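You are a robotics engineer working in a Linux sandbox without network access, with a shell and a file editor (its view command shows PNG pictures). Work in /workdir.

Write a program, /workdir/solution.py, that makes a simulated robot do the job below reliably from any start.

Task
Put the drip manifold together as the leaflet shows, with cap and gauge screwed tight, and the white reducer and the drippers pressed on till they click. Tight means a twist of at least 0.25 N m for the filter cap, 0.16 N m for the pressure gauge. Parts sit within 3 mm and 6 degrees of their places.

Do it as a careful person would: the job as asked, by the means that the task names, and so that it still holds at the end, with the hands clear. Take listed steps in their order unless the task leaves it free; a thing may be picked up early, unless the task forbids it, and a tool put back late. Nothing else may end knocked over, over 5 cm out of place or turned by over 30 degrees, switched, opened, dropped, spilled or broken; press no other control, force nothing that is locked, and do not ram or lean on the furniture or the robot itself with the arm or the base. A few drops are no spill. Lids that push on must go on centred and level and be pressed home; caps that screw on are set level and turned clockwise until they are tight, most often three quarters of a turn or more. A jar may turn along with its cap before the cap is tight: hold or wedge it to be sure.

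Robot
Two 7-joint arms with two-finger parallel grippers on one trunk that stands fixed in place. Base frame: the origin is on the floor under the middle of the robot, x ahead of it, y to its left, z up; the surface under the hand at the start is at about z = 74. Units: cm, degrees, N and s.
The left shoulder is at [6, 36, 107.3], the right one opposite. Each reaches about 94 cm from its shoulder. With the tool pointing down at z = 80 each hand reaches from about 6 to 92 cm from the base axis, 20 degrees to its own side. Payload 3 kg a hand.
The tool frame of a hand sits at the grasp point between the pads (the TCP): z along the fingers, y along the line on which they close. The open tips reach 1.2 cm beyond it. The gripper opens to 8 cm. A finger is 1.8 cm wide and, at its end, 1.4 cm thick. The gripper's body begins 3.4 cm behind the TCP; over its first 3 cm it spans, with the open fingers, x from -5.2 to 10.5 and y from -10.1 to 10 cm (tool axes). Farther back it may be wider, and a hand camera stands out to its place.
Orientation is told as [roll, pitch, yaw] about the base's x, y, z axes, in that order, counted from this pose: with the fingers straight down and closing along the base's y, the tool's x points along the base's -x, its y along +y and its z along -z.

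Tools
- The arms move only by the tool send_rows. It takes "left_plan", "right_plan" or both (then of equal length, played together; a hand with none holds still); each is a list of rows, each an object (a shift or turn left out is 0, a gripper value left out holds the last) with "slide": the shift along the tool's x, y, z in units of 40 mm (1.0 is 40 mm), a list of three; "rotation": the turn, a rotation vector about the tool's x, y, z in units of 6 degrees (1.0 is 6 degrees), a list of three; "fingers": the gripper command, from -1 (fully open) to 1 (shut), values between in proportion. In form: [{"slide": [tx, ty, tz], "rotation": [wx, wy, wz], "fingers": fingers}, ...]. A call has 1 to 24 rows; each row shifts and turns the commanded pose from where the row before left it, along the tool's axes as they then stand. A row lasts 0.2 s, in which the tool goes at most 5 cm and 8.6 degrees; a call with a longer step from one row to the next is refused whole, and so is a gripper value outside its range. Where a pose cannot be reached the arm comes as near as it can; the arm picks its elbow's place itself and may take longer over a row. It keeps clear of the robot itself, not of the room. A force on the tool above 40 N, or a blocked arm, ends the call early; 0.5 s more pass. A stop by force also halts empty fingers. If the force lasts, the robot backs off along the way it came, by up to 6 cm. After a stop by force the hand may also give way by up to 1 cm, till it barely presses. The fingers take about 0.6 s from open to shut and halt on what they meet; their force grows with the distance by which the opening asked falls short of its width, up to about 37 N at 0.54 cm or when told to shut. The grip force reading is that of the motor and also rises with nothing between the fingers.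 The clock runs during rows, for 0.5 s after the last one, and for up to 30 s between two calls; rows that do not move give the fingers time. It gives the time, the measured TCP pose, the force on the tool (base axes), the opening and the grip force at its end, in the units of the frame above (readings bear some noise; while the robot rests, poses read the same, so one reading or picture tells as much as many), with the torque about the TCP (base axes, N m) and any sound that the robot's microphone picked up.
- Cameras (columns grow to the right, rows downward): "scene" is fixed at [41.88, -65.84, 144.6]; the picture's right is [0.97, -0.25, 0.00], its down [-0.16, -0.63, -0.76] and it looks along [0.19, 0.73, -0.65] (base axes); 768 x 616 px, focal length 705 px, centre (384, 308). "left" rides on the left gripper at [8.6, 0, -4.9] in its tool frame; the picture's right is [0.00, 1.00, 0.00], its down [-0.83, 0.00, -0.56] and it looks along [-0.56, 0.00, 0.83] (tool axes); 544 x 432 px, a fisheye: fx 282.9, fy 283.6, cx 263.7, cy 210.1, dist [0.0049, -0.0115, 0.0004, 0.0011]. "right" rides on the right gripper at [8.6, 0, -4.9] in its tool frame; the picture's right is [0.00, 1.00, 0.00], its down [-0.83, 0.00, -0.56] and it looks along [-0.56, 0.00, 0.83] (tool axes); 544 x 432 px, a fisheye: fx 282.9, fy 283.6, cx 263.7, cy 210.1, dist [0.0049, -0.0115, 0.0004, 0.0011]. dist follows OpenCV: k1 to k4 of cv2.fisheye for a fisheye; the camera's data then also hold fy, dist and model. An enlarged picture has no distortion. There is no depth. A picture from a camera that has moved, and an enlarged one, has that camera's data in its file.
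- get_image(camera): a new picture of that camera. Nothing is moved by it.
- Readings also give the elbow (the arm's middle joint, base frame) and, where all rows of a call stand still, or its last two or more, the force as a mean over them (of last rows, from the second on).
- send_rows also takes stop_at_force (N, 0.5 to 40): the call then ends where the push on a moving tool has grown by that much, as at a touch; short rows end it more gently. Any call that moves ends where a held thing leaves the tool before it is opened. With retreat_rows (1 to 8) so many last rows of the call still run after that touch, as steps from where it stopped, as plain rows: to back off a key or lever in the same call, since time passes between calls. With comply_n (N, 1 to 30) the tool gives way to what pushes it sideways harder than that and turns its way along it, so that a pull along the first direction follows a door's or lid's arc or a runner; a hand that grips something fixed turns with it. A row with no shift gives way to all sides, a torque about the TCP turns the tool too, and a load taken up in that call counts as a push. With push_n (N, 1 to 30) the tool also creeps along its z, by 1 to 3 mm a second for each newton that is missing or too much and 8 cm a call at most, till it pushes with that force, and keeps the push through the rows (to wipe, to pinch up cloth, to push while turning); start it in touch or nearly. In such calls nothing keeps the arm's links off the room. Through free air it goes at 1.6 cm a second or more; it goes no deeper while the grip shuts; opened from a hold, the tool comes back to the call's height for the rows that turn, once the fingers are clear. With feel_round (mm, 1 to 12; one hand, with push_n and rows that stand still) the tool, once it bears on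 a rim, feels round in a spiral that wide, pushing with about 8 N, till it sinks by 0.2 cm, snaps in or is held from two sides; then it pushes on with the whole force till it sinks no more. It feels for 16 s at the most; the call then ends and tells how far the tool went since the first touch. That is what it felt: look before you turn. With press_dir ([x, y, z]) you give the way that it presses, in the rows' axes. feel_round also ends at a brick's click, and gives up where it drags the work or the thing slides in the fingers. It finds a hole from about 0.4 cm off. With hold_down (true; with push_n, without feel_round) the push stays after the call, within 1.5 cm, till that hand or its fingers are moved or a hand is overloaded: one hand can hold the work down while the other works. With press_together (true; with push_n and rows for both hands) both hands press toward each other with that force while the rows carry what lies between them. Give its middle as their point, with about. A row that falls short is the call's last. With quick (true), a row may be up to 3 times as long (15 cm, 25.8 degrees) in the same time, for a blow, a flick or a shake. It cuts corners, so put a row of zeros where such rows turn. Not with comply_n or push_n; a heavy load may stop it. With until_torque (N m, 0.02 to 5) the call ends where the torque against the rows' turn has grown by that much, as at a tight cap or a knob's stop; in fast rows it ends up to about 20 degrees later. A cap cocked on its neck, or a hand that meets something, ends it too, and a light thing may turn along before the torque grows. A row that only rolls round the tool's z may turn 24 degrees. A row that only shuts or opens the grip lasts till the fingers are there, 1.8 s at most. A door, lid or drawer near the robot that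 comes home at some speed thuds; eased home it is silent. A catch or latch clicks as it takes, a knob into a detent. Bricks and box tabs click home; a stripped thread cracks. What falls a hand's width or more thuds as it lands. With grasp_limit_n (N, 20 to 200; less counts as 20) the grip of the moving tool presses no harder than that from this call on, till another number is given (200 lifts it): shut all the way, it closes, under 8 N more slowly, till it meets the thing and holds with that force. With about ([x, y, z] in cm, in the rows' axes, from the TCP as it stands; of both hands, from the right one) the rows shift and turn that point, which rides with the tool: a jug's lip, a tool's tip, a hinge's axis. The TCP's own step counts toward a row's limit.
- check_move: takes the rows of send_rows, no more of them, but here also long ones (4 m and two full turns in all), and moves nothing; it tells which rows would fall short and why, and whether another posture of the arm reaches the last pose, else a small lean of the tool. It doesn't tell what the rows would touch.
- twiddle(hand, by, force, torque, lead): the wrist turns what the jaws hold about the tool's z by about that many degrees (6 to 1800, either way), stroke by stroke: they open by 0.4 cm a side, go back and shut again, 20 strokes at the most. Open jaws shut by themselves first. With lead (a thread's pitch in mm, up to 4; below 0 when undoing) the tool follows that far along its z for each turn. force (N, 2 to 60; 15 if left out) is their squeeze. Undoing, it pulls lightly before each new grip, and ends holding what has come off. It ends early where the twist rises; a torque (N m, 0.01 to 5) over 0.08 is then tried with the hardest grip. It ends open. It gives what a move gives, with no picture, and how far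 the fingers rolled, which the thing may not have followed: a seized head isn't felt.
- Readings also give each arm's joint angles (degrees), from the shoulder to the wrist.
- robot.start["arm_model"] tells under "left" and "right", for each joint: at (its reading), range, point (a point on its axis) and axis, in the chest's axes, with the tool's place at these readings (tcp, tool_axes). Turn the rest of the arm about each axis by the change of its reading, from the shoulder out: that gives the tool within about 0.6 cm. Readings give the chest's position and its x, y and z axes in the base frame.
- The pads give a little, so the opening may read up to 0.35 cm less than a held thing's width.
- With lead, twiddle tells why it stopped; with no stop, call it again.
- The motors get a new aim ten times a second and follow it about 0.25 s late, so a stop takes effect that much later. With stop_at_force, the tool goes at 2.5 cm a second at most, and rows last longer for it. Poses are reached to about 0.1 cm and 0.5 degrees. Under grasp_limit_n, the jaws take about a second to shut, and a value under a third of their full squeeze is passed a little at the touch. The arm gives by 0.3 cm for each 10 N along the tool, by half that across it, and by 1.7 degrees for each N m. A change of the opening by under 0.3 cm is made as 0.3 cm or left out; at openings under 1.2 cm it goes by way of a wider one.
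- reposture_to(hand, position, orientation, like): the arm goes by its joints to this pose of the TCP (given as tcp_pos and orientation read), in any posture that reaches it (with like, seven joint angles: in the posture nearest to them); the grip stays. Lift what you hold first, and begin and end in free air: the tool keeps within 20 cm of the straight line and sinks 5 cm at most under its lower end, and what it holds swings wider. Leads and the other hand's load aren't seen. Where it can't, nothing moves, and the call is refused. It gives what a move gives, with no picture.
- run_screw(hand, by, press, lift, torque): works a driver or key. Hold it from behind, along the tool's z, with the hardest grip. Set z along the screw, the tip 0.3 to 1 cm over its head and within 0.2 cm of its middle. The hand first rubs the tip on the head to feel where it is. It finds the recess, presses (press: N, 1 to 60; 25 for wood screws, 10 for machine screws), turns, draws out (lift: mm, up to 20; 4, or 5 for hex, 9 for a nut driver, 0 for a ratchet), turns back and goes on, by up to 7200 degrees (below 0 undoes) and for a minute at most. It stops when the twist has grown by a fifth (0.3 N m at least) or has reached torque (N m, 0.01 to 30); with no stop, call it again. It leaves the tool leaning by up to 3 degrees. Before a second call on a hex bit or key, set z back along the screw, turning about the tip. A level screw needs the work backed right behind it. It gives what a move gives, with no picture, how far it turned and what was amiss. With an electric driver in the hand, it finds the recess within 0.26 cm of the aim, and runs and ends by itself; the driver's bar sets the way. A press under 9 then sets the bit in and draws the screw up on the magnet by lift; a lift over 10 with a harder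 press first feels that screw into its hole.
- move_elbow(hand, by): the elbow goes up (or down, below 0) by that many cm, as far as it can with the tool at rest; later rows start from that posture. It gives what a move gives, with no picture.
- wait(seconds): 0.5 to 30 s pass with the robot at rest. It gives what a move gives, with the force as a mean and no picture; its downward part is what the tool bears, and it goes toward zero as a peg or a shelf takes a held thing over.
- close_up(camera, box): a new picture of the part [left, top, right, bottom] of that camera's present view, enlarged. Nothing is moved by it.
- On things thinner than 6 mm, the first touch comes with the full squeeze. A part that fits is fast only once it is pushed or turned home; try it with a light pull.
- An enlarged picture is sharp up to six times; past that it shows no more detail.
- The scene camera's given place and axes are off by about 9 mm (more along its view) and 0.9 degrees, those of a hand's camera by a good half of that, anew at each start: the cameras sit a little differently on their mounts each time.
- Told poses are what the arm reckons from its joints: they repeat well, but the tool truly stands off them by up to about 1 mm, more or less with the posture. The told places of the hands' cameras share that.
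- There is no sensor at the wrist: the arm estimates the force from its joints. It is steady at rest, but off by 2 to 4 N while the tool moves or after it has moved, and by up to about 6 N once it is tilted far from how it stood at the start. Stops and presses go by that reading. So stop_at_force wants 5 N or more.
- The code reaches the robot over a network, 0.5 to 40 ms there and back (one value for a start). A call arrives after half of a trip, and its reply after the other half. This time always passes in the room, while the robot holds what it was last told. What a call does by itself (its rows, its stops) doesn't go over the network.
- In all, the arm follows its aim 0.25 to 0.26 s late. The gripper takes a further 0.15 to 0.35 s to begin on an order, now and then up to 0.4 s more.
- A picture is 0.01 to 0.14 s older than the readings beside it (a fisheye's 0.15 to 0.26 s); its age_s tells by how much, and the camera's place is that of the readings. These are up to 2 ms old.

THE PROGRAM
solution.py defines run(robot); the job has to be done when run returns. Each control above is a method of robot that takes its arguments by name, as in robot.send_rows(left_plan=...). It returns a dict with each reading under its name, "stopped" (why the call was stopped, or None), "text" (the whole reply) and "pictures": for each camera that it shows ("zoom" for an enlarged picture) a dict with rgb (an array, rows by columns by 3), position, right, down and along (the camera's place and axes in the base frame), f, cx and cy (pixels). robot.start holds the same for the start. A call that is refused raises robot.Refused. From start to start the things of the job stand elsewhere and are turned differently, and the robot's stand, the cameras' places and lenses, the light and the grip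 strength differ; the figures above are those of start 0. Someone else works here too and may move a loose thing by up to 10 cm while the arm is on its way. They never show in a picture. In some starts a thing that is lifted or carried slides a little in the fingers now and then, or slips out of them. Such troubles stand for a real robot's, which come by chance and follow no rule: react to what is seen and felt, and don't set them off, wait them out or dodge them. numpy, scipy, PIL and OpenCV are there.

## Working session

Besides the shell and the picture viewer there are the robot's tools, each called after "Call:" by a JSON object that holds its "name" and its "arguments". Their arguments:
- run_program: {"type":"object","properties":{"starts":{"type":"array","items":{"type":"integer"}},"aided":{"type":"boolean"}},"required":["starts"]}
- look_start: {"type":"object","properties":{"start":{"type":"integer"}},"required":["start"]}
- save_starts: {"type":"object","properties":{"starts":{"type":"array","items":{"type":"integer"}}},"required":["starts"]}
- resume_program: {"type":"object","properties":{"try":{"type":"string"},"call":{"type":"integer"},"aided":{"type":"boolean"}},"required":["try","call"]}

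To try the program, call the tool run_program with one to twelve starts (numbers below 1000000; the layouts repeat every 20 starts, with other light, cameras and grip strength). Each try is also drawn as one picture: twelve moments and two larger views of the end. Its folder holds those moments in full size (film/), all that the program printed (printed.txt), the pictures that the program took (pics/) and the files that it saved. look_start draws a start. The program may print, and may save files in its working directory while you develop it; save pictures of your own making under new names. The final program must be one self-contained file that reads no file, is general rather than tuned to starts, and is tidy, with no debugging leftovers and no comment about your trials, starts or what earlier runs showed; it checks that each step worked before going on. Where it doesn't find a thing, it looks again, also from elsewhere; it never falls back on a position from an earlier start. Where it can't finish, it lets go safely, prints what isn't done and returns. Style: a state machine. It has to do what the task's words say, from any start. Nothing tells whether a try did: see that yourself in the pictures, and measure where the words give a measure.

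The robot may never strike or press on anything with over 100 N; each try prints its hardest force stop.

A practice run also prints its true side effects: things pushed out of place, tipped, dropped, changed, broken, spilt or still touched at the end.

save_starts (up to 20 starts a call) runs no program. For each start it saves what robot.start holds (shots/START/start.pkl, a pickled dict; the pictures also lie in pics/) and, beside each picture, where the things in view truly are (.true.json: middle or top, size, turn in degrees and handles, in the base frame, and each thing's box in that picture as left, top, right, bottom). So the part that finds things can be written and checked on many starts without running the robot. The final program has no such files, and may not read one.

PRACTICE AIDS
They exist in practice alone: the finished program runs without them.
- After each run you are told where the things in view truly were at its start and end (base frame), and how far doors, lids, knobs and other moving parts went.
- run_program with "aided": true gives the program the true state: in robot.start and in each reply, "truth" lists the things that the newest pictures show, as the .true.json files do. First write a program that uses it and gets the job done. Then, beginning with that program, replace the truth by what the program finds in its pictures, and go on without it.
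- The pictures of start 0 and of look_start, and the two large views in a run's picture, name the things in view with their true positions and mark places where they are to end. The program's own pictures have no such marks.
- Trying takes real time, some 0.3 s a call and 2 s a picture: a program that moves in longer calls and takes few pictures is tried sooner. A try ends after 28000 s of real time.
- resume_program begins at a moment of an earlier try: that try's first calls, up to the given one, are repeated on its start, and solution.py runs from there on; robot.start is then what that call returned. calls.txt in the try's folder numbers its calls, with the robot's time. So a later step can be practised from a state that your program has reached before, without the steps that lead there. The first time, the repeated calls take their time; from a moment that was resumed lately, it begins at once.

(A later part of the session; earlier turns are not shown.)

```bash
cd /workdir; cat src/10_geom.py src/20_view.py src/30_rig.py
```

```text
"""Puts the drip manifold together as its leaflet shows.

Each part is found by fitting its outline to the hand cameras' pictures. A part that stands is carried
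straight to its place; one that lies is picked up crosswise and passed to the other hand, which takes it
along its axis. Job, at the end of the file, is the state machine. Units: cm, degrees, N.
"""
import copy
import enum
import functools
import itertools
import math
from collections import Counter, namedtuple

import cv2
import numpy as np
from scipy.optimize import differential_evolution, least_squares
from scipy.spatial.transform import Rotation

# ---------------------------------------------------------------- frames and solids

EX, EY, EZ = np.eye(3)
FINGERS_DOWN = np.diag([-1.0, 1.0, -1.0])


def unit(v):
    return np.asarray(v, float) / np.linalg.norm(v)


def spin(vector):
    """The rotation for a rotation vector in degrees."""
    return cv2.Rodrigues(np.radians(np.asarray(vector, float)))[0]


def turn(axis, degrees):
    return spin(unit(axis) * degrees)


def heading(v):
    return math.degrees(math.atan2(v[1], v[0]))


def wrap(degrees):
    return (degrees + 180) % 360 - 180


def angle_between(a, b):
    return math.degrees(math.atan2(np.linalg.norm(np.cross(a, b)), np.dot(a, b)))


def swing(a, b):
    """The shortest rotation that takes direction a to direction b."""
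    axis = np.cross(a, b)
    if np.linalg.norm(axis) < 1e-9:
        return np.eye(3) if np.dot(a, b) > 0 else turn(np.cross(a, [0.3, 0.5, 0.8]), 180)
    return turn(axis, angle_between(a, b))


def aim(yaw=0.0, tilt=0.0, lean=0.0):
    """Tool axes, counted from fingers down; a positive tilt raises the hand's camera."""
    return turn(EZ, yaw) @ FINGERS_DOWN @ turn(EY, tilt) @ turn(EX, lean)


class Frame:
    """A place p and axes R (as columns)."""

    def __init__(self, p=(0, 0, 0), R=None):
        self.p = np.array(p, float)
        self.R = np.eye(3) if R is None else np.array(R, float)

    def __call__(self, points):
        return np.asarray(points, float) @ self.R.T + self.p

    def __matmul__(self, other):
        return Frame(self(other.p), self.R @ other.R)

    def local(self, points):
        return (np.asarray(points, float) - self.p) @ self.R

    def inverse(self):
        return Frame(-self.p @ self.R, self.R.T)

    def moved(self, shift):
        return Frame(self.p + shift, self.R)

    def slid(self, shift):
        return Frame(self(shift), self.R)

    @property
    def axis(self):
        return self.R[:, 2]


def tool_yaw(pose):
    """The yaw of a tool, with its lean taken out."""
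    return heading(-(swing(pose.axis, -EZ) @ pose.R)[:, 0])


def flat_frame(x, y, z, yaw):
    return Frame((x, y, z), turn(EZ, yaw))


def ring_points(radius, z, at=(0, 0), count=48):
    a = np.arange(count) * 2 * math.pi / count
    return np.c_[at[0] + radius * np.cos(a), at[1] + radius * np.sin(a), np.full(count, float(z))]


def lathe(profile, at=(0, 0)):
    """Points of a convex round solid, from (radius, z) pairs."""
    return np.vstack([ring_points(r, z, at) for r, z in profile])


def corners(low, high):
    return np.array([[x, y, z] for x in (low[0], high[0]) for y in (low[1], high[1])
                     for z in (low[2], high[2])], float)


class Box:
    def __init__(self, frame, low, high):
        low, high = np.array(low, float), np.array(high, float)
        self.frame, self.half = frame.slid((low + high) / 2), abs(high - low) / 2
        extent = abs(self.frame.R) @ self.half
        self.low, self.high = (self.frame.p - extent).tolist(), (self.frame.p + extent).tolist()

    def distance(self, points):
        d = abs(self.frame.local(points)) - self.half
        return np.linalg.norm(np.maximum(d, 0), axis=-1) + np.minimum(d.max(-1), 0)

    def hides(self, eye, points):
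        """Which of the points lie behind the box as seen from the eye."""
        start = self.frame.local(eye)
        way = self.frame.local(points) - start
        way[abs(way) < 1e-9] = 1e-9
        a, b = (-self.half - start) / way, (self.half - start) / way
        enter, leave = np.minimum(a, b).max(-1), np.maximum(a, b).min(-1)
        return (enter < leave) & (enter > 0) & (enter < 1)


class Cylinder(Box):
    def __init__(self, frame, radius, bottom, top):
        super().__init__(frame, (-radius, -radius, bottom), (radius, radius, top))

    def distance(self, points):
        q = self.frame.local(points)
        r, z = np.hypot(q[..., 0], q[..., 1]) - self.half[0], abs(q[..., 2]) - self.half[2]
        return np.hypot(np.maximum(r, 0), np.maximum(z, 0)) + np.minimum(np.maximum(r, z), 0)


def room(points, solids, ample=3.0):
    """How far the points stay from the solids, if that is less than ample."""
    points = np.atleast_2d(points)
    low, high = points.min(0).tolist(), points.max(0).tolist()
    bounds = [max(max(a - d, c - b) for a, b, c, d in zip(low, high, solid.low, solid.high)) for solid in solids]
    for i in np.argsort(bounds):
        if bounds[i] > max(ample, 0):
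            break
        near = points[points[:, 2] < solids[i].high[2] + max(ample, 0)]
        ample = min(ample, float(solids[i].distance(near).min(initial=ample)))
    return ample


def in_sight(eye, points, solids):
    """Which of the points no solid hides from the eye."""
    seen = np.ones(len(points), bool)
    for solid in solids:
        seen &= ~solid.hides(eye, points)
    return seen


# ---------------------------------------------------------------- pictures and model fitting

class View:
    """A picture from a hand's camera, and the solids that may hide things in it."""

    def __init__(self, picture, hand, screens=()):
        self.hand, self.tool, self.camera = hand, hand.pose, hand.pose @ hand.mount
        self.rgb = picture["rgb"] * np.array(hand.gain, np.float32)
        self.f = np.array([picture["f"], picture.get("fy", picture["f"])])
        self.middle = np.array([picture["cx"], picture["cy"]]) - 0.5
        self.lens = picture["dist"] if picture.get("model") == "fisheye" else None
        self.size = np.array(picture["rgb"].shape[1::-1])
        self.screens = list(screens)
        self.maps = {}

    def screened(self, screens):
        """The same picture with other screens, and with the camera's seat as it is known by now."""
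        twin = copy.copy(self)
        twin.screens, twin.camera = list(screens), self.tool @ self.hand.mount
        return twin

    def bend(self, a):
        k, s = self.lens, a * a
        return a * (1 + s * (k[0] + s * (k[1] + s * (k[2] + s * k[3]))))

    def pixels(self, q):
        """Pixels of points given in the camera's axes."""
        if self.lens is None:
            return q[..., :2] / np.maximum(q[..., 2:], 1e-3) * self.f + self.middle
        r = np.linalg.norm(q[..., :2], axis=-1, keepdims=True) + 1e-12
        return q[..., :2] / r * self.bend(np.arctan2(r, q[..., 2:])) * self.f + self.middle

    def project(self, points):
        return self.pixels(self.camera.local(points))

    def shows(self, points, margin=3):
        points = np.atleast_2d(points)
        q = self.camera.local(points)
        uv = self.pixels(q)
        seen = (uv > margin).all(-1) & (uv < self.size - 1 - margin).all(-1)
        seen &= q[..., 2] > 0.55 * np.linalg.norm(q, axis=-1)
        return seen & in_sight(self.camera.p, points, self.screens)

    def map(self, colour):
        """How much each pixel has of a colour; over 1 where it clearly has it."""
        if colour not in self.maps:
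            r, g, b = cv2.split(cv2.GaussianBlur(self.rgb, (0, 0), 0.7))
            self.maps[colour] = COLOURS[colour](r, g, b, (r + g + b) / 3 + 25).astype(np.float32)
        return self.maps[colour]

    def sample(self, colour, pixels):
        uv = np.asarray(pixels, np.float32).reshape(-1, pixels.shape[-2], 2)
        values = cv2.remap(self.map(colour), uv, None, cv2.INTER_LINEAR, borderMode=cv2.BORDER_REPLICATE)
        return values.reshape(pixels.shape[:-1] + values.shape[2:])


COLOURS = {
    "red": lambda r, g, b, s: (r - 1.5 * g + 0.5 * b) / s / 0.42,
    "green": lambda r, g, b, s: (g - np.maximum(r, b)) / s / 0.24,
    "yellow": lambda r, g, b, s: (np.minimum(r, 1.25 * g) - b - np.maximum(r - 1.6 * g, 0)) / s / 0.62,
    "blue": lambda r, g, b, s: (b - 0.5 * r - 0.5 * g) / s / 0.27,
    "white": lambda r, g, b, s: (np.minimum(r, b) - 100) / 55,
    "light": lambda r, g, b, s: (s - 75) / 40,
    "dark": lambda r, g, b, s: (110 - s) / 22,
    "warm": lambda r, g, b, s: (r - 0.5 * g - 0.5 * b) / s / 0.1,
    "any": lambda r, g, b, s: 1.5 * np.log(cv2.merge([r, g, b]) + 25),
}

Piece = namedtuple("Piece", "points colour")
Fit = namedtuple("Fit", "x support count")


class Shape:
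    """Convex pieces; their joint outline is what a picture shows. A piece of no colour only hides."""

    def __init__(self, pieces):
        self.pieces = pieces
        self.points = np.vstack([piece.points for piece in pieces])
        self.starts = np.cumsum([0] + [len(piece.points) for piece in pieces])

    def hulls(self, uv):
        return [a + cv2.convexHull(uv[a:b].astype(np.float32), returnPoints=False)[:, 0]
                for a, b in zip(self.starts, self.starts[1:])]

    def outline(self, q, uv, spacing):
        """For each piece: its colour, samples of its free outline as blends of two points, their normals.

        q holds the points in the camera's axes, uv their pixels. A piece shows against a farther one of another colour.
        """
        hulls = self.hulls(uv)
        depths = [np.linalg.norm(q[a:b].mean(0)) for a, b in zip(self.starts, self.starts[1:])]
        sides = [uv[np.roll(h, -1)] - uv[h] for h in hulls]
        lengths = [np.linalg.norm(s, axis=1) + 1e-9 for s in sides]
        normals = [np.c_[s[:, 1], -s[:, 0]] / n[:, None] for s, n in zip(sides, lengths)]
        for i, (piece, hull) in enumerate(zip(self.pieces, hulls)):
            if piece.colour is None or len(hull) < 3:
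                continue
            run = np.r_[0, np.cumsum(lengths[i])]
            at = np.linspace(0, run[-1], int(np.clip(run[-1] / spacing, 12, 90)), endpoint=False)
            side = np.searchsorted(run, at, side="right") - 1
            a, b, t = hull[side], np.roll(hull, -1)[side], ((at - run[side]) / lengths[i][side])[:, None]
            spot = uv[a] * (1 - t) + uv[b] * t + 1.5 * normals[i][side]
            free = np.ones(len(at), bool)
            for j, other in enumerate(hulls):
                if j != i and len(other) > 2 and (depths[j] < depths[i] or self.pieces[j].colour == piece.colour):
                    free &= (spot @ normals[j].T - (uv[other] * normals[j]).sum(1)).max(1) > 0.5
            yield piece.colour, a[free], b[free], t[free], normals[i][side][free]


def find_edges(view, colour, spots, normals, reach):
    """Along each normal: how far off the colour ends, and how sharply."""
    steps = np.arange(-reach - 2, reach + 2.1, 0.5)
    lines = spots[:, None] + steps[None, :, None] * normals[:, None]
    across = normals[:, None, ::-1] * [1, -1]
    values = sum(view.sample(colour, lines + k * across) for k in (-1.0, 0.0, 1.0)) / 3
    drop, steps = values[:, :-6] - values[:, 6:], steps[3:-3]
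    if colour == "any":
        drop = np.minimum(np.linalg.norm(drop, axis=-1), 0.5 + 0.2 * np.linalg.norm(drop, axis=-1))
    best = np.clip(np.argmax(drop * (1 - 0.5 * (steps / steps[-1]) ** 2), axis=1), 1, len(steps) - 2)
    before, peak, after = (drop[np.arange(len(best)), best + k] for k in (-1, 0, 1))
    bias = np.clip((after - before) / np.maximum(4 * peak - 2 * before - 2 * after, 1e-6), -1, 1)
    return steps[best] + 0.5 * bias, peak


def fit(shape, place, x, spread, views, reaches):
    """Move the shape's outline onto the edges in the views.

    place(x, view) gives the shape's points in the camera's axes; spread tells how far each of x may be
    off; reaches tells, round by round, how far (cm) edges are looked for.
    """
    x = first = np.array(x, float)
    spread = np.array(spread, float)
    support, count = 0.0, 0
    for reach in reaches:
        marks, count = [], 0
        for view in views:
            q = place(x, view)
            scale = view.f[0] / np.linalg.norm(q.mean(0))
            uv, found = view.pixels(q), []
            for colour, a, b, t, normals in shape.outline(q, uv, max(3.0, 0.1 * scale)):
                spots = q[a] * (1 - t) + q[b] * t
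                seen = view.shows(view.camera(spots)) if len(a) else np.zeros(0, bool)
                if seen.any():
                    a, b, t, normals, spots = a[seen], b[seen], t[seen], normals[seen], view.pixels(spots[seen])
                    off, sharp = find_edges(view, colour, spots, normals, max(2.5, round(reach * scale)))
                    weight = np.clip((sharp - 0.1) / 0.25, 0, 1)
                    found.append((a, b, t, normals, (spots * normals).sum(1) + off, weight))
                    count += len(a)
            if found:
                marks.append((view, scale, *map(np.concatenate, zip(*found))))
        if count < 8:
            return Fit(x, 0.0, count)

        def misses(x):
            out = []
            for view, _, a, b, t, normals, edge, _ in marks:
                q = place(x, view)
                out.append((view.pixels(q[a] * (1 - t) + q[b] * t) * normals).sum(1) - edge)
            return np.concatenate(out)

        weights = np.concatenate([m[-1] for m in marks])
        scales = np.concatenate([np.full(len(m[-1]), m[1]) for m in marks])
        slack = np.maximum(0.7, reach * scales / 6)
        here = misses(x)
        slope = np.stack([(misses(x + d) - here) / 1e-3 for d in 1e-3 * np.eye(len(x))], 1)
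        step = np.zeros(len(x))
        for soft in (3, 2, 1, 1, 1, 1):
            w = weights / (1 + ((here + slope @ step) / (soft * slack)) ** 2) / slack ** 2 / 4
            normal = slope.T @ (slope * w[:, None]) + np.diag(spread ** -2.0)
            step = -np.linalg.solve(normal, slope.T @ (w * here) + (x - first) / spread ** 2)
        x = x + step
        left = abs(here + slope @ step)
        support = np.mean((weights > 0.3) & (left < np.maximum(2.2 * slack, 0.045 * scales)))
    return Fit(x, support, count)


# ---------------------------------------------------------------- the robot

TABLE = 74.0
TABLE_COLOUR = np.array([108.0, 123.0, 114.0])
FINGERTIP = 1.2
EMPTY = 0.25
ARM_SPAN = 71.9
WRIST = (0, 0, -20.7)
CAMERA = Frame((8.6, 0, -4.86), turn(EY, -34.2) @ turn(EZ, 90))
HAND_BODY = [((-2.2, -10.3, -6.5), (2.2, 10.3, -3.4)), ((-3.1, -10.3, -11.3), (3.1, 10.3, -6.5)),
             ((-5.3, -1.8, -8.4), (-2.2, 1.8, -4.3)), ((7.4, -1.4, -8.8), (11.2, 1.4, -5.1)),
             ((3.1, -0.7, -10.5), (7.4, 0.7, -7.0)), ((-4.8, -9.5, -16.0), (4.8, 9.5, -11.3)),
             ((-5.5, -5.5, -26.0), (5.5, 5.5, -16.0))]
FINGER = [((-0.6, 0.0, 0.9), (0.6, 1.45, FINGERTIP)), ((-0.9, 0.0, -0.65), (0.9, 1.45, 0.9)),
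          ((-1.0, 0.7, -1.7), (1.0, 2.1, -0.65)), ((-1.05, 1.2, -3.4), (1.05, 2.65, -1.7))]


def finger_spans(width):
    return [((low[0], side * (width / 2 + low[1]), low[2]), (high[0], side * (width / 2 + high[1]), high[2]))
            for side in (1, -1) for low, high in FINGER]


def skin(spans, pitch):
    """Points all over the faces of boxes."""
    points = []
    for low, high in spans:
        ticks = [np.linspace(a, b, math.ceil(abs(b - a) / pitch) + 1) for a, b in zip(low, high)]
        grid = np.stack(np.meshgrid(*ticks, indexing="ij"), -1).reshape(-1, 3)
        points.append(grid[(np.isclose(grid, low) | np.isclose(grid, high)).any(1)])
    return np.vstack(points)


BODY_SKIN = np.vstack([skin(HAND_BODY[:1] + HAND_BODY[2:4], 0.9), skin(HAND_BODY[1:2] + HAND_BODY[4:], 2.0)])


@functools.lru_cache(maxsize=None)
def finger_skin(width):
    return skin(finger_spans(width), 0.45)


def hand_solids(pose, width, pad=0.0):
    return [Box(pose, np.minimum(a, b) - pad, np.maximum(a, b) + pad) for a, b in finger_spans(width) + HAND_BODY]


def hand_room(pose, width, solids, load=(), ample=3.0):
    """How far a hand, and the points of its load, stay from the solids; its body wants 0.3 cm more."""
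    fingers, body = pose(finger_skin(round(width, 1))), pose(BODY_SKIN)
    if fingers[:, 2].min() < TABLE + 0.04:
        return -1.0
    gap = room(fingers, solids, min(ample, body[:, 2].min() - TABLE - 0.3))
    gap = room(pose(load), solids, gap) if len(load) else gap
    return room(body, solids, gap + 0.3) - 0.3


def gap_between(a, b):
    return np.linalg.norm(a.p - b.p), math.degrees(Rotation.from_matrix(a.R.T @ b.R).magnitude())


def blend(a, b, t):
    return Frame(a.p + t * (b.p - a.p), a.R @ spin(t * Rotation.from_matrix(a.R.T @ b.R).as_rotvec(degrees=True)))


def facing(target, yaw, tilt, distance):
    """The tool pose whose camera looks at the target."""
    axes = aim(yaw, tilt)
    return Frame(target - axes @ CAMERA((0, 0, distance)), axes)


def row_for(step, width=None):
    rotation = Rotation.from_matrix(step.R).as_rotvec(degrees=True)
    row = {"slide": np.round(step.p / 4, 5).tolist(), "rotation": np.round(rotation / 6, 5).tolist()}
    return row if width is None else dict(row, fingers=float(np.clip(1 - width / 4, -1, 1)))


class Trouble(Exception):
    """A step did not go as planned."""


class Hand:
    """One arm: where it is (pose), where it was told to be (order), and what it holds (load, at held)."""

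    def __init__(self, name, side):
        self.name, self.side, self.other = name, side, None
        self.shoulder = np.array([6.0, 36.0 * side, 107.3])
        self.park = Frame((63, 50 * side, 98), aim())
        self.mount, self.gain, self.manifold = CAMERA, np.ones(3), None
        self.pose = self.order = Frame()
        self.width, self.force, self.moment, self.joints = 8.0, np.zeros(3), np.zeros(3), np.zeros(7)
        self.load, self.held, self.mishaps = None, None, []

    def bearing(self, point):
        return heading(point - self.shoulder)

    def twist(self, pose):
        """The tool's turn about its own z, counted from the middle of what the wrist allows."""
        forearm = unit(pose(WRIST) - self.shoulder) - 0.35 * EZ
        return wrap(heading(-forearm @ pose.R) + 45 * self.side)

    def yaw(self, pose):
        """The tool's yaw, counted on past a half turn as the wrist winds."""
        rough = self.twist(pose) + self.bearing(pose.p) - 45 * self.side
        return rough + wrap(tool_yaw(pose) - rough)

    def slack(self, pose):
        """By how many cm the arm could stretch farther at this pose."""
        way = pose(WRIST) - self.shoulder
        along = way @ pose.axis
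        return ARM_SPAN - math.hypot(along, math.sqrt(max(way @ way - along ** 2, 0)) - 8.8)

    def overreach(self, pose, slack=0.8):
        """How far the pose lies outside of what the arm can do, on its own side of the other arm."""
        spare = self.slack(pose)
        return max(0, slack - spare, spare - 47, (abs(self.twist(pose)) - 146) / 10, -24 - self.side * pose.p[1])

    def reaches(self, pose, slack=0.8):
        return not self.overreach(pose, slack)

    def strain(self, pose):
        """A cost for poses near the arm's limits, and near those at which something went wrong."""
        gaps = [gap_between(pose, other) for other in self.mishaps if np.linalg.norm(pose.p - other.p) < 5]
        return (0.7 * max(0, 4 - self.slack(pose)) + 0.1 * max(0, abs(self.twist(pose)) - 115)
                + sum(8 * max(0, 1 - shift / 5) * max(0, 1 - degrees / 40) for shift, degrees in gaps))

    def solids(self, pad=0.0):
        return hand_solids(self.pose, self.width, pad)

    def fingers(self):
        return self.solids(0.08)[:2 * len(FINGER)]

    def load_skin(self):
        return self.held(self.load.kind.skin) if self.load else ()

    def path(self, start, goal, step=4.5, sweep=7.5):
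        """Poses from start to goal, easing in and out; the wrist turns the way that it is free to."""
        leans = [Rotation.from_matrix(swing(-EZ, f.axis)).as_rotvec(degrees=True) for f in (start, goal)]
        yaws = [self.yaw(f) for f in (start, goal)]
        degrees = math.hypot(np.linalg.norm(leans[1] - leans[0]), yaws[1] - yaws[0])
        count = max(np.linalg.norm(goal.p - start.p) / step, degrees / sweep)
        speeds = np.ones(max(1, math.ceil(count)))
        if count > 1.5:
            speeds = np.r_[0.3, 0.7, speeds[1:], 0.6, 0.2]
        return [Frame(start.p + t * (goal.p - start.p),
                      spin(leans[0] + t * (leans[1] - leans[0])) @ aim(yaws[0] + t * (yaws[1] - yaws[0])))
                for t in np.cumsum(speeds) / speeds.sum()]

    def through(self, goals, step=4.5, sweep=7.5):
        poses = [self.order]
        for goal in goals:
            poses += self.path(poses[-1], goal, step, sweep)
        return poses[1:]


class Rig:
    """The two arms and their cameras."""

    def __init__(self, robot):
        self.robot = robot
        self.left, self.right = Hand("left", 1), Hand("right", -1)
        self.hands = (self.left, self.right)
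        self.left.other, self.right.other = self.right, self.left
        self.sounds = ""
        self.read(robot.start)
        for hand in self.hands:
            hand.order = hand.pose

    def read(self, reply):
        for hand in self.hands:
            axes = Rotation.from_euler("xyz", reply[hand.name + "_orientation"], degrees=True).as_matrix()
            hand.pose = Frame(reply[hand.name + "_tcp_pos"], axes @ FINGERS_DOWN)
            hand.width = reply[hand.name + "_grip_width"]
            hand.force = np.array(reply[hand.name + "_force"])
            hand.moment = np.array(reply[hand.name + "_moment"])
            hand.joints = np.array(reply[hand.name + "_joint angles"])
        self.sounds += str(reply.get("heard") or "")
        return reply.get("stopped")

    def send(self, paths, free=True, width=None, **options):
        """Lead one hand or both through poses, and the fingers to a width; gives why they were stopped, or None.

        In free air the readings correct what is known of the order; in touch the arm gives, and they don't.
        """
        length, stopped = max(map(len, paths.values())), None
        for first in range(0, length, 24):
            plans = {}
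            for hand, poses in paths.items():
                rows = plans[hand.name + "_plan"] = []
                for i in range(first, min(first + 24, length)):
                    pose = poses[min(i, len(poses) - 1)]
                    rows.append(row_for(hand.order.inverse() @ pose, width))
                    hand.order = pose
            stopped = self.read(self.robot.send_rows(**plans, **options))
            if stopped or free and any(gap_between(hand.order, hand.pose)[0] > 1.0 for hand in paths):
                break
        for hand in paths:
            shift, degrees = gap_between(hand.order, hand.pose)
            if stopped or free:
                hand.order = blend(hand.order, hand.pose, 1.0 if stopped or shift > 0.15 or degrees > 0.8 else 0.5)
        return stopped

    def move(self, hand, *goals, step=4.5, width=None):
        """Go through free air, and make sure that the hand got there with its load."""
        for _ in range(2):
            stopped = self.send({hand: hand.through(goals, step) + [goals[-1]] * 2}, width=width)
            shift, degrees = gap_between(hand.pose, goals[-1])
            log('move', hand, stopped or '', 'OFF %.2f %.1f' % (shift, degrees) if shift > 0.15 or degrees > 0.8 else '')  #DEV
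            self.check_load(hand, stopped)
            if shift < 0.3 and degrees < 2:
                return
            if shift > 2 or degrees > 10:
                break
            goals = goals[-1:]
        hand.mishaps.append(goals[-1])
        raise Trouble(stopped or "the %s arm fell short" % hand.name)

    def feel(self, hand, goal, force=6, step=0.45):
        """Go to the goal, or to a touch that a second try confirms; gives how far the hand stayed short."""
        short = math.inf
        for _ in range(4):
            before = short
            stopped = self.send({hand: hand.through([goal], step) + [goal]}, free=False, stop_at_force=force)
            short = gap_between(hand.pose, goal)[0]
            log('feel', hand, 'short %.2f' % short, (stopped or '')[:70])  #DEV
            self.check_load(hand, stopped)
            if not stopped or short < 0.12 or before - short < 0.08:
                break
        return short

    def check_load(self, hand, stopped=None):
        if hand.load and (hand.width < EMPTY or "left the tool" in (stopped or "")):
            raise Trouble("the %s slipped out of the fingers" % hand.load.kind.name)

    def grip(self, hand, width, **options):
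        self.read(self.robot.send_rows(**{hand.name + "_plan": [row_for(Frame(), width)]}, **options))
        log('grip %.1f' % width, hand)  #DEV

    def shut(self, hand, force=20):
        self.grip(hand, 0, grasp_limit_n=force)

    def narrow(self, hand):
        """Close slowly, so that a part askew between the fingers doesn't shoot off.

        The rows shift by a hair, as a row at rest would wait for the fingers.
        """
        widths = np.arange(hand.width - 0.3, 1.5, -0.3)
        rows = [row_for(Frame(0.004 * (-1) ** i * EZ), width) for i, width in enumerate(widths)]
        self.read(self.robot.send_rows(**{hand.name + "_plan": rows}, grasp_limit_n=20))

    def release(self, hand, width):
        """Take the strain off the arm, and open."""
        self.send({hand: [hand.pose]}, free=False)
        hand.load = None
        self.grip(hand, width)
        hand.order = hand.pose

    def untwist(self, hand):
        """Bring the shoulder's joints, which can wind up against each other, back to the middle."""
        if max(abs(hand.joints[[0, 2, 4]])) > 60 or hand.joints[1] < 0:
            try:
                self.read(self.robot.reposture_to(hand=hand.name, position=hand.park.p.tolist(), orientation=[0, 0, 0],
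                                                  like=[-14, 14, 0, 109, 0, 57, -14]))
                log('untwist', hand)  #DEV
            except self.robot.Refused as refusal:
                print("the arm stays as it is:", refusal)
            hand.order = hand.pose

    def wait(self, seconds):
        self.read(self.robot.wait(seconds=seconds))

    def view(self, hand, picture, screens=()):
        return View(picture, hand, [*hand.fingers(), *hand.other.solids(0.1), *screens])

    def look(self, hand, screens=()):
        return self.view(hand, self.robot.get_image(camera=hand.name)["pictures"][hand.name], screens)

    def zoom(self, hand, points, screens=()):
        """An enlarged picture that holds the points."""
        lens = View(self.robot.start["pictures"][hand.name], hand)
        uv = lens.project(points)
        low, high = np.clip(uv.min(0) - 4, 0, lens.size - 30), np.clip(uv.max(0) + 4, 30, lens.size)
        reply = self.robot.close_up(camera=hand.name, box=[*map(float, low), *map(float, high)])
        return self.view(hand, reply["pictures"]["zoom"], screens)
```

```bash
cd /workdir; cat src/40_manifold.py src/50_things.py
```

```text
# ---------------------------------------------------------------- the manifold and the cameras' mounts

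SOCKET_TOP = 5.9
SOCKETS = np.array([(x, y, SOCKET_TOP) for x in (2.2, -2.2) for y in (4.2, 0.0, -4.2)])
STUD_Y, HOUSING_Y, NIPPLE_Y = 9.6, 15.8, 21.8
SOCKET_RIM = Shape([Piece(ring_points(1.0, 0), "light")])
PADS = Shape([Piece(np.vstack([corners((-0.92, 4 * side, -0.495), (0.92, 4.875 * side, 0.865)),
                               corners((-0.585, 4 * side, -0.495), (0.585, 4.875 * side, FINGERTIP))]), "dark")
              for side in (1, -1)])


def level_grid(middle, half, pitch, z):
    xs, ys = (m + np.arange(-round(h / pitch), round(h / pitch) + 1) * pitch for m, h in zip(middle, half))
    return np.stack(np.meshgrid(xs, ys, [z], indexing="ij"), -1)[:, :, 0]


def match_sockets(view, middle, half, yaws, pitch):
    """Where the six light rings show best: (likeness, frame)."""
    grid = level_grid(middle, np.add(half, 6.5), pitch, TABLE + SOCKET_TOP)
    picture = np.clip(view.sample("light", view.project(grid)), -0.5, 3)
    picture[~view.shows(grid.reshape(-1, 3), 0).reshape(picture.shape)] = 1
    patch, best = level_grid((0, 0), (6.5, 6.5), pitch, SOCKET_TOP), (0.0, None)
    for yaw in yaws:
        gap = np.linalg.norm(patch[:, :, None] - SOCKETS @ turn(EZ, yaw).T, axis=-1).min(-1)
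        inside = (abs(patch @ turn(EZ, yaw))[..., :2] < (3.5, 5.5)).all(-1)
        pattern = cv2.GaussianBlur(((gap > 0.5) & (gap < 1.0)).astype(np.float32), (0, 0), 0.15 / pitch)
        likeness = cv2.matchTemplate(picture, pattern, cv2.TM_CCOEFF_NORMED, mask=inside.astype(np.float32))
        likeness[~(abs(likeness) < 1)] = 0
        spot = np.array(np.unravel_index(likeness.argmax(), likeness.shape)) + len(patch) // 2
        if likeness.max() > best[0]:
            best = (float(likeness.max()), flat_frame(*grid[tuple(spot)][:2], TABLE, yaw))
    return best


def yaw_of(frame):
    return heading(frame.R[:, 0])


def socket_marks(view, manifold):
    """The pixels of the sockets' middles in a close view, as (view, socket, pixel)."""
    _, frame = match_sockets(view, manifold.p[:2], (2.5, 2.5), yaw_of(manifold) + np.arange(-3, 4, 1.5), 0.07)
    marks = []
    for socket in SOCKETS if frame else ():
        found = fit(SOCKET_RIM, lambda x, v: v.camera.local(SOCKET_RIM.points * x[2] + frame(socket) + (*x[:2], 0)),
                    (0, 0, 1), (0.3, 0.3, 0.1), [view], (0.3, 0.2, 0.1, 0.06))
        if found.support > 0.75 and found.count > 20 and abs(found.x[2] - 1) < 0.09:
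            marks.append((view, socket, view.project(frame(socket) + (*found.x[:2], 0))))
    return marks


def pad_marks(views, mount):
    """The pixels of the open pads' middles in wide views, as (view, place on the tool, pixel)."""
    def seat(x):
        return mount.inverse() @ Frame(x[:3], turn(CAMERA.axis, x[3]))

    views = [view.screened([]) for view in views]
    found = fit(PADS, lambda x, v: seat(x)(PADS.points), np.zeros(4), (0.3, 0.3, 0.3, 1), views,
                (0.4, 0.3, 0.2, 0.15, 0.1, 0.06))
    if found.support < 0.6:
        return []
    return [(views[0], spot, views[0].pixels(seat(found.x)(spot))) for spot in ((0, 4.4, 0.3), (0, -4.4, 0.3))]


def solve_mount(sockets, pads, manifold):
    """The camera's true seat on the hand and the manifold's frame, with the misfit in cm."""
    views = list({id(view): view for view, _, _ in sockets}.values())
    first = np.r_[np.zeros(6), manifold.p[:2], TABLE, yaw_of(manifold), np.zeros(3 * len(views))]
    spread = np.r_[0.6, 0.6, 0.6, 0.6, 0.6, 0.6, 5, 5, 0.06, 10, np.full(3 * len(views), 0.05)]

    def misses(x):
        mount, frame = CAMERA @ Frame(x[:3], spin(x[3:6])), flat_frame(*x[6:10])
        cameras = [(view.tool @ mount).moved(shift) for view, shift in zip(views, x[10:].reshape(-1, 3))]
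        gaps = [(view.pixels(cameras[views.index(view)].local(frame(spot))) - pixel) / view.f * 25
                for view, spot, pixel in sockets]
        gaps += [(view.pixels(mount.local(spot)) - pixel) / view.f * 10 for view, spot, pixel in pads]
        return np.r_[np.ravel(gaps) / 0.01, (x - first) / spread]

    result = least_squares(misses, first)
    x = result.x
    return CAMERA @ Frame(x[:3], spin(x[3:6])), flat_frame(*x[6:10]), 0.01 * np.std(result.fun[:-len(first)])


def colour_gain(view):
    """Gains that give the table its usual colour."""
    grid = level_grid((55, view.camera.p[1]), (18, 25), 1.0, TABLE).reshape(-1, 3)
    u, v = view.project(grid[view.shows(grid)]).astype(int).T
    return np.clip(TABLE_COLOUR / np.median(view.rgb[v, u], axis=0), 0.6, 1.6)


# ---------------------------------------------------------------- the things on the table, and finding them

WORK_AREA = ((64.0, 0.0), (40.0, 64.0))
SURE = 0.67
LEDGES = (0.85, 2.0, 4.3, 5.9)
BOSS_TOP = 2.38
Rest = namedtuple("Rest", "height rise colour top radius off ways", defaults=[1.5, 2])
Grips = namedtuple("Grips", "hold handle waist")


class Kind:
    """A round part: its sections as (colour, profile), where it is gripped, and the ways in which it can rest.

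    The grips are places on the axis: hold, to fit it; handle, to pass it on; waist, to move it while it lies.
    A rest tells the height of the middle and how far the axis rises (degrees), and of the patch by which the
    part is spotted the colour, the height, the radius, how far off the middle it may be, and how many ways round
    it leaves open. The part may have come to one of its tumbles by a fall, or to one of its props, against an edge.
    """

    def __init__(self, name, sections, grips, rests, tumbles=(), props=(), bore=0.0):
        self.name, self.grips, self.bore = name, grips, bore
        self.rests, self.tumbles, self.props = list(rests), list(tumbles), list(props)
        pieces = [Piece(lathe(profile), colour) for colour, profile in sections]
        self.shape = Shape(pieces)
        self.shaded = Shape([Piece(points, "any" if colour in (None, "white") else colour)
                             for points, colour in pieces])
        self.drums = [(max(r for r, _ in profile), profile[0][1], profile[-1][1]) for _, profile in sections]
        self.cores = {}
        for (colour, _), (radius, low, high) in zip(sections, self.drums):
            for z in (0.8 * low + 0.2 * high, 0.2 * low + 0.8 * high):
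                self.cores.setdefault(colour, []).extend(ring_points(0.55 * radius + 0.45 * bore, z, count=6))
        self.skin = np.vstack([ring_points(radius, z, count=24) for radius, low, high in self.drums
                               for z in np.linspace(low, high, math.ceil((high - low) / 0.45) + 1)])
        self.ends = self.drums[0][1], self.drums[-1][2]

    def shapes_at(self, frame):
        """The shapes that have to fit, one after the other, if the part rests in this frame."""
        return [self.shape]

    def thickness(self, z):
        return next(2 * radius for radius, _, high in self.drums if high > z)

    def solids(self, frame):
        return [Cylinder(frame, *drum) for drum in self.drums]

    def box(self, frame, margin):
        return frame(corners(self.skin.min(0) - margin, self.skin.max(0) + margin))


class Gauge(Kind):
    """Its chrome body mirrors the table: it is told by its dial, and once it has fallen by stub and body as well."""

    def shapes_at(self, frame):
        stub, body, bezel = self.shape.pieces
        if frame.axis[2] > 0.9:
            return [Shape([bezel])]
        dial = Piece(ring_points(1.92, self.ends[1]), "white")
        return [Shape([stub, Piece(body.points, colour), dial]) for colour in (None, "any")]


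def dripper_kind(colour):
    profiles = [[(0.31, -1.93), (0.39, -1.78), (0.39, -0.65)], [(1.0, -0.65), (1.0, 0.66), (0.87, 0.78)],
                [(0.25, 0.78), (0.25, 1.44)], [(0.33, 1.44), (0.215, 1.95)]]
    return Kind(colour + " dripper", [(colour, profile) for profile in profiles], Grips(1.0, -1.72, 0.05),
                [Rest(1.0, 0, colour, 1.1, 0.9)], props=[Rest(1.1, rise, colour, 1.2, 0.9) for rise in (22, -22)])


RED, GREEN, YELLOW = map(dripper_kind, ("red", "green", "yellow"))
FILTER = Kind("filter", [("blue", [(1.29, -3.0), (1.35, -2.94), (1.35, -2.28)]), (None, [(1.28, -2.28), (1.28, 2.25)]),
                         ("blue", [(1.35, 2.25), (1.35, 2.85), (1.2, 3.0)])], Grips(2.7, -1.0, 0.0),
              [Rest(3.01, 90, "blue", 5.8, 1.1)], [Rest(1.35, 0, "blue", 1.7, 0.6, 3.0)],
              [Rest(1.9, 13, "blue", 2.0, 0.6, 3.0)])
SEAL = Kind("seal", [("red", [(2.475, -0.22), (2.475, 0.22)])], Grips(0.8, 0.25, None),
            [Rest(2.22, 90, "red", 2.3, 2.45), Rest(0.22, 90, "red", 0.3, 2.45)],
            props=[Rest(0.75, 76, "red", 0.8, 2.4), *(Rest(z, 63, "red", z, 2.3) for z in (1.3, 1.95))], bore=1.92)
CAP = Kind("cap", [("blue", [(2.5, -1.94), (2.5, 1.44), (2.12, 1.94)])], Grips(0.7, -1.75, 0.0),
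           [Rest(1.94, 90, "blue", 3.0, 2.0)], [Rest(1.94, -90, "blue", 3.0, 2.0), Rest(2.5, 0, "blue", 3.0, 1.7)])
GAUGE = Gauge("gauge", [("yellow", [(0.95, -1.6), (1.0, -1.55), (1.0, -0.2)]),
                        (None, [(1.85, -0.2), (2.1, 0.02), (2.1, 1.4), (2.02, 1.58)]),
                        ("white", [(2.0, 1.46), (1.92, 1.56)])], Grips(1.0, -1.35, 0.7),
              [Rest(1.6, 90, "white", 3.15, 1.6)],
              [Rest(1.56, -90, "yellow", 2.9, 0.8), Rest(2.1, 0, "yellow", 2.6, 0.7, 1.5, 9),
               Rest(1.67, 41, "yellow", 1.0, 0.5, 2.1, 9), Rest(1.67, 41, "white", 2.7, 1.1, 1.8, 9)])
REDUCER = Kind("reducer", [("white", [(1.6, -3.5), (1.6, -1.15)]), ("white", [(1.4, -1.15), (1.4, 1.11), (1.1, 1.51)]),
                           ("yellow", [(0.76, 1.51), (0.76, 3.1), (0.62, 3.54)])], Grips(0.6, -2.4, -0.1),
               [Rest(1.45, -2.5, "white", 1.7, 1.3)], [Rest(3.5, 90, "white", 3.0, 1.2)],
               [Rest(1.8, rise, "white", 2.0, 1.3) for rise in (12, -15)])


def manifold_solids(frame):
    drums = [(x, y, 1.0, SOCKET_TOP) for x, y, _ in SOCKETS]
    drums += [(0, STUD_Y, 1.2, 5.4), (0, STUD_Y, 0.5, 6.3), (0, HOUSING_Y, 2.45, 6.45), (0, HOUSING_Y, 1.8, 8.1),
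              (0, NIPPLE_Y, 1.6, 5.0), (0, NIPPLE_Y, 0.75, 6.9)]
    return [Box(frame, (-5, -7.2, 0), (5, 24.8, 1.0)), Box(frame, (-3.8, -6.1, 0), (3.8, 6.1, 4.3)),
            Box(frame, (-1.4, 6, 0), (1.4, NIPPLE_Y, 4.0)),
            *(Cylinder(frame.slid((x, y, 0)), radius, 0, top) for x, y, radius, top in drums)]


class Slab:
    """A box of one colour that stands on the table, told by the face that shows: rack, stand or leaflet."""

    def __init__(self, name, colour, face, half, depth, area):
        self.name, self.colour, self.face, self.area = name, colour, face, area
        self.low, self.high = (-half[0], -half[1], -depth), (*half, 0)
        self.shape = Shape([Piece(face(corners(self.low, self.high)), colour)])
        self.inner, self.outer = (face(self.border(np.add(half, grow))) for grow in (-1.0, 1.2))

    @staticmethod
    def border(half):
        along = np.linspace(-0.85, 0.85, 6)
        return np.array([spot for t in along for side in (1, -1) for spot in ((t, side, 0), (side, t, 0))]) * (*half, 0)

    def solid(self, frame):
        return Box(frame @ self.face, self.low, self.high)

    def find(self, views, manifold):
        """Its frame, looked for in its area round the manifold, or None."""
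        places = manifold(level_grid(*self.area, 1.0, 0).reshape(-1, 3))
        best, guess = 0.1, None
        for yaw in yaw_of(manifold) + np.arange(-16, 17, 4):
            points = places[:, None] + np.vstack([self.inner, self.outer]) @ turn(EZ, yaw).T
            total, weight = 0, 1e-3
            for view in views:
                uv = view.project(points)
                seen = ((uv > 0) & (uv < view.size)).all(-1)
                total, weight = total + seen * np.clip(view.sample(self.colour, uv) - 0.4, 0, 1), weight + seen
            inner, outer = np.split(total / weight, 2, axis=1)
            score = (inner - outer).mean(1)
            if score.max() > best:
                best, guess = score.max(), flat_frame(*places[score.argmax()], yaw)
        return guess and self.refit(guess, views, (2.0, 1.4, 1.0, 0.6, 0.4, 0.3))

    def refit(self, guess, views, reaches):
        def frame(x):
            return guess @ flat_frame(x[0], x[1], 0, x[2])

        return frame(fit(self.shape, lambda x, view: view.camera.local(frame(x)(self.shape.points)), np.zeros(3),
                         np.array([1, 1, 3]) * reaches[0], views, reaches).x)


RACK = Slab("rack", "warm", Frame((0, 0, 2.0)), (4.5, 7.8), 2.0, ((-4, -24), (12, 12)))
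STAND = Slab("seal's stand", "warm", Frame((0, 0, 0.7)), (3.0, 6.2), 0.7, ((-12, 32), (12, 14)))
LEAFLET = Slab("leaflet", "white", Frame((7.5, 0, 13.2), turn(EY, -60)), (15.0, 21.0), 0.3, ((16, 8), (11, 22)))


def layer(views, grid, colour):
    """What most views show of a colour on a level grid: from -1 to 1, and -1 where none sees."""
    stack = []
    for view in views:
        coarse = grid[2::4, 2::4]
        seen = view.shows(coarse.reshape(-1, 3)).reshape(coarse.shape[:2]).astype(np.uint8)
        if seen.any():
            values = np.clip(2 * view.sample(colour, view.project(grid)) - 1.8, -1, 1)
            stack.append(np.where(cv2.resize(seen, grid.shape[1::-1], interpolation=cv2.INTER_NEAREST), values, 9))
    stack = np.sort(stack + [np.full(grid.shape[:2], 9.0)], axis=0)
    count = (stack < 9).sum(0)[None]
    middle = sum(np.take_along_axis(stack, k, 0)[0] for k in (np.maximum(count - 1, 0) // 2, count // 2)) / 2
    return np.where(count[0] > 0, middle, -1).astype(np.float32)


def spots_of(kind, rest, views, area):
    """Places where a patch of the part's colour shows at the height of this rest, the clearest first."""
    pitch = 0.3
    grid = level_grid(*area, pitch, TABLE + rest.top)
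    radii = np.linalg.norm(level_grid((0, 0), (rest.radius + 2.4,) * 2, pitch, 0), axis=-1)
    colour = layer(views, grid, rest.colour)
    inside, around = (cv2.filter2D(colour, -1, (mask / mask.sum()).astype(np.float32), borderType=cv2.BORDER_REPLICATE)
                      for mask in ((radii <= rest.radius) & (radii >= kind.bore), radii > rest.radius + 1.8))
    score = cv2.GaussianBlur(inside - np.maximum(around + 0.5, 0), (0, 0), 0.6)
    peaks = (score >= cv2.dilate(score, np.ones((9, 9)))) & (score > -0.3)
    spots = []
    for spot in grid[peaks][np.argsort(-score[peaks])][:300]:
        if all(np.linalg.norm(spot - other) > 1.2 for other in spots):
            spots.append(spot)
    return spots


def nearest_views(views, point, count):
    showing = [view for view in views if view.shows(point + corners((-1, -1, 0), (1, 1, 1))).sum() >= 3]
    return sorted(showing, key=lambda view: np.linalg.norm(view.camera.p - point) / view.f[0])[:count]


def locate(shape, guess, views, shifts, turns, reaches):
    """Fit a shape, beginning at a guessed frame: (support, frame).

    shifts (three vectors) and turns (two, in degrees) tell which ways and how far the guess may be off.
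    """
    def frame(x):
        return Frame(guess.p + x[:3] @ shifts, spin(x[3:] @ turns) @ guess.R)

    found = fit(shape, lambda x, view: view.camera.local(frame(x)(shape.points)), np.zeros(5), np.ones(5),
                views, reaches)
    return found.support, frame(found.x)


def locate_resting(kind, guess, views, slip, reaches, give=1.0):
    """Fit a part that rests on something; give scales how far its height and its rise may change."""
    level = unit(np.cross(EZ, guess.axis) + 1e-6 * EX)
    sideways, rising, height = (25 * slip, 4 * give, 0.12 * give) if abs(guess.axis[2]) < 0.99 else (0.1, 0.1, 0.03)
    turns = np.array([sideways * np.cross(guess.axis, level), rising * level])
    least = 1.0
    for shape in kind.shapes_at(guess):
        if least > 0.4:
            support, guess = locate(shape, guess, views, np.diag([slip, slip, height]), turns, reaches)
            least = min(least, support)
    return least, guess


def colour_met(kind, frames, views, paint):
    """For each frame, given as places and axes: how well the views show the part's colour there."""
    places, axes = frames
    points = np.stack([places[:, None] + np.array(kind.cores[paint]) @ R.T for R in axes])
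    points = points.reshape(-1, len(kind.cores[paint]), 3)
    score = sum(np.clip(view.sample(paint, view.project(points)), 0, 1.3).mean(1) for view in views)
    return score.reshape(len(axes), len(places)) / len(views)


def resting_guesses(kind, rest, spot, views):
    """The frames near a spot in which the part's colour is best met, in each of the ways round that it leaves open."""
    places = level_grid(spot[:2], (rest.off,) * 2, 0.3, TABLE + rest.height).reshape(-1, 3)
    axes = [turn(EZ, yaw) @ turn(EY, 90 - rest.rise) for yaw in (range(0, 360, 10) if abs(rest.rise) < 90 else [0])]
    score = colour_met(kind, (places, axes), views, rest.colour)
    first = score.max(1).argmax()
    return [Frame(places[score[i] >= score[i].max() - 0.02].mean(0), axes[i])
            for i in {(first + way * len(axes) // rest.ways) % len(axes) for way in range(rest.ways)}]


def find_parts(kind, fallen, views, fixed, area):
    """What looks like a part of this kind, resting in the area; a fallen one may rest anyhow, and on anything."""
    rests = [(0.0, rest) for rest in kind.rests]
    if fallen:
        rests += [(0.0, rest) for rest in kind.tumbles + kind.props]
        rests += itertools.product(LEDGES, kind.rests[-1:] + kind.tumbles)
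    parts = []
    for ledge, rest in rests:
        rest = rest._replace(height=rest.height + ledge, top=rest.top + ledge)
        spots = [spot for spot in spots_of(kind, rest, views, area) if room(spot, fixed) > 0.25
                 and (not ledge or room((*spot[:2], TABLE + ledge), fixed) < 0.1 + kind.bore)]
        for spot in spots[:4 if ledge else 10]:
            near = nearest_views(views, spot, 4)
            for guess in resting_guesses(kind, rest, spot, near) if near else ():
                support, frame = locate_resting(kind, guess, near, 0.6, (0.6, 0.4, 0.3, 0.2, 0.15))
                if support > SURE and room(frame(kind.skin), fixed) > -0.5:
                    parts.append(Part(kind, frame, support - 0.04 * (rest not in kind.rests)))
    return parts


def find_in_hand(holder, view):
    """Where a held part is, in the tool's frame: it may have slid along the pads and turned between them.

    In the other hand's view it may seem off across the pads as well, as each arm has its own reckoning.
    """
    kind, tool, expected = holder.load.kind, holder.pose, holder.pose @ holder.held
    guesses = [expected]
    paint = "yellow" if kind is REDUCER else kind.rests[0].colour
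    if paint != "white":
        places = expected.p + level_grid((0, 0), (1.2, 1.2), 0.15, 0).reshape(-1, 3) @ tool.R.T[[0, 2, 1]]
        axes = [turn(tool.R[:, 1], degrees) @ expected.R for degrees in range(-30, 31, 6)]
        score = colour_met(kind, (places, axes), [view], paint)
        for i in {2, 5, 8, score.max(1).argmax()}:
            guesses.append(Frame(places[score[i] >= score[i].max() - 0.02].mean(0), axes[i]))
    else:
        guesses += [expected.moved(tool.R @ (x, 0, z)) for x in (-0.5, 0, 0.5) for z in (-0.5, 0, 0.5) if x or z]
    aside, skew = (0.04, 1) if view.hand is holder else (0.25, 3)
    shifts = tool.R.T * np.array([[0.4], [aside], [0.4]])
    turns = np.array([8 * tool.R[:, 1], skew * unit(np.cross(tool.R[:, 1], expected.axis) + 1e-6 * EX)])
    fits = [locate(kind.shaded, guess, [view], shifts, turns, (0.4, 0.3, 0.2, 0.1, 0.06, 0.04)) for guess in guesses]
    log('  in hand fits', [round(float(s), 2) for s, f in fits])  #DEV
    support, frame = max([(fits[0][0] + 0.03, fits[0][1])] + fits[1:], key=lambda f: f[0])
    return support, tool.inverse() @ frame


def find_on_seat(kind, home, views):
    """Where a part is that should be at home, and may have stuck on the way down: (support, frame)."""
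    guesses = [home, home.moved(0.6 * EZ)]
    if kind is SEAL:
        guesses += [home.moved(rise * EZ) for rise in (1.7, 3.6)]
        for yaw, (rise, tilt, shift) in itertools.product(range(0, 360, 45), ((0.9, 22, 0.3), (2.5, 35, 0.4))):
            high = turn(EZ, yaw) @ EX
            guesses.append(Frame(home.p + rise * EZ - shift * high, turn(np.cross(high, EZ), tilt)))
    slip, lean = (0.15, 6) if kind is SEAL else (0.05, 2)
    fits = [locate(kind.shaded, guess, views, np.diag([slip, slip, 0.3]), lean * np.array([EX, EY]),
                   (0.4, 0.3, 0.2, 0.1, 0.06, 0.04)) for guess in guesses]
    return max([(fits[0][0] + 0.03, fits[0][1])] + fits[1:], key=lambda found: found[0])


class Part:
    """A part at a frame; support tells how well the last pictures bore it out, and is 0 if they didn't show it."""

    def __init__(self, kind, frame, support=0.0):
        self.kind, self.frame, self.support = kind, frame, support

    def solids(self):
        return self.kind.solids(self.frame)

    def overlaps(self, other):
        gap = np.linalg.norm(self.frame.p - other.frame.p)
        return gap < 1.8 or gap < 5 and (room(self.frame.p, other.solids()) < 0.5
                                         or room(other.frame.p, self.solids()) < 0.5)


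class Bench:
    """What is known to be on the table."""

    def __init__(self, needed):
        self.needed = Counter(needed)
        self.manifold, self.slabs = None, {}
        self.loose, self.fitted = [], []
        self.fallen, self.astray = set(), False

    def fixed(self):
        solids = manifold_solids(self.manifold) + [slab.solid(frame) for slab, frame in self.slabs.items()]
        if LEAFLET in self.slabs:
            solids.append(Box(self.slabs[LEAFLET] @ LEAFLET.face, (-15, -21, -18), (15, 21, 0)))
        return solids + [solid for part in self.fitted for solid in part.solids()]

    def solids(self, but=None):
        solids = self.fixed() + [solid for part in self.loose if part is not but for solid in part.solids()]
        if STAND in self.slabs:
            post, peg = (self.slabs[STAND].slid((0, y, 0)) for y in (3.2, -4.4))
            solids += [Cylinder(post, 2.2, 0, 2.0), Cylinder(post, 1.85, 0, BOSS_TOP), Cylinder(peg, 0.4, 0, 1.7)]
        return solids

    def of_kind(self, kind):
        return [part for part in self.loose if part.kind is kind]

    def find_slabs(self, views):
        views = [view.screened(view.screens + manifold_solids(self.manifold)) for view in views]
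        found = {slab: slab.find(views, self.manifold) for slab in (RACK, STAND, LEAFLET)}
        self.slabs.update({slab: frame for slab, frame in found.items() if frame})

    def refit_rack(self, view):
        if RACK in self.slabs and np.linalg.norm(self.slabs[RACK].p - view.camera.p) < 35:
            view = view.screened(view.screens + manifold_solids(self.manifold))
            self.slabs[RACK] = RACK.refit(self.slabs[RACK], [view], (0.3, 0.25, 0.2, 0.15))

    def find_loose(self, views, area=WORK_AREA):
        """Take the parts that the views show in the area; others stay where they were, unless found elsewhere."""
        fixed = self.fixed()
        views = [view.screened(view.screens + fixed) for view in views]
        missing = self.needed - Counter(part.kind for part in self.fitted)
        claims = [(part.support, part) for kind in missing
                  for part in find_parts(kind, kind in self.fallen, views, fixed, area)]
        for part in self.loose:
            missed = (abs(part.frame.p[:2] - area[0]) < area[1]).all() and nearest_views(views, part.frame.p, 1)
            claims.append((0.0 if missed else 0.8, Part(part.kind, part.frame)))
        self.loose = []
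        for _, part in sorted(claims, key=lambda claim: -claim[0]):
            if len(self.of_kind(part.kind)) < missing[part.kind] and not any(map(part.overlaps, self.loose)):
                self.loose.append(part)
                if part.support: log('  found', part.kind.name, '%.2f' % part.support, part.frame.p, part.frame.axis)  #DEV
```

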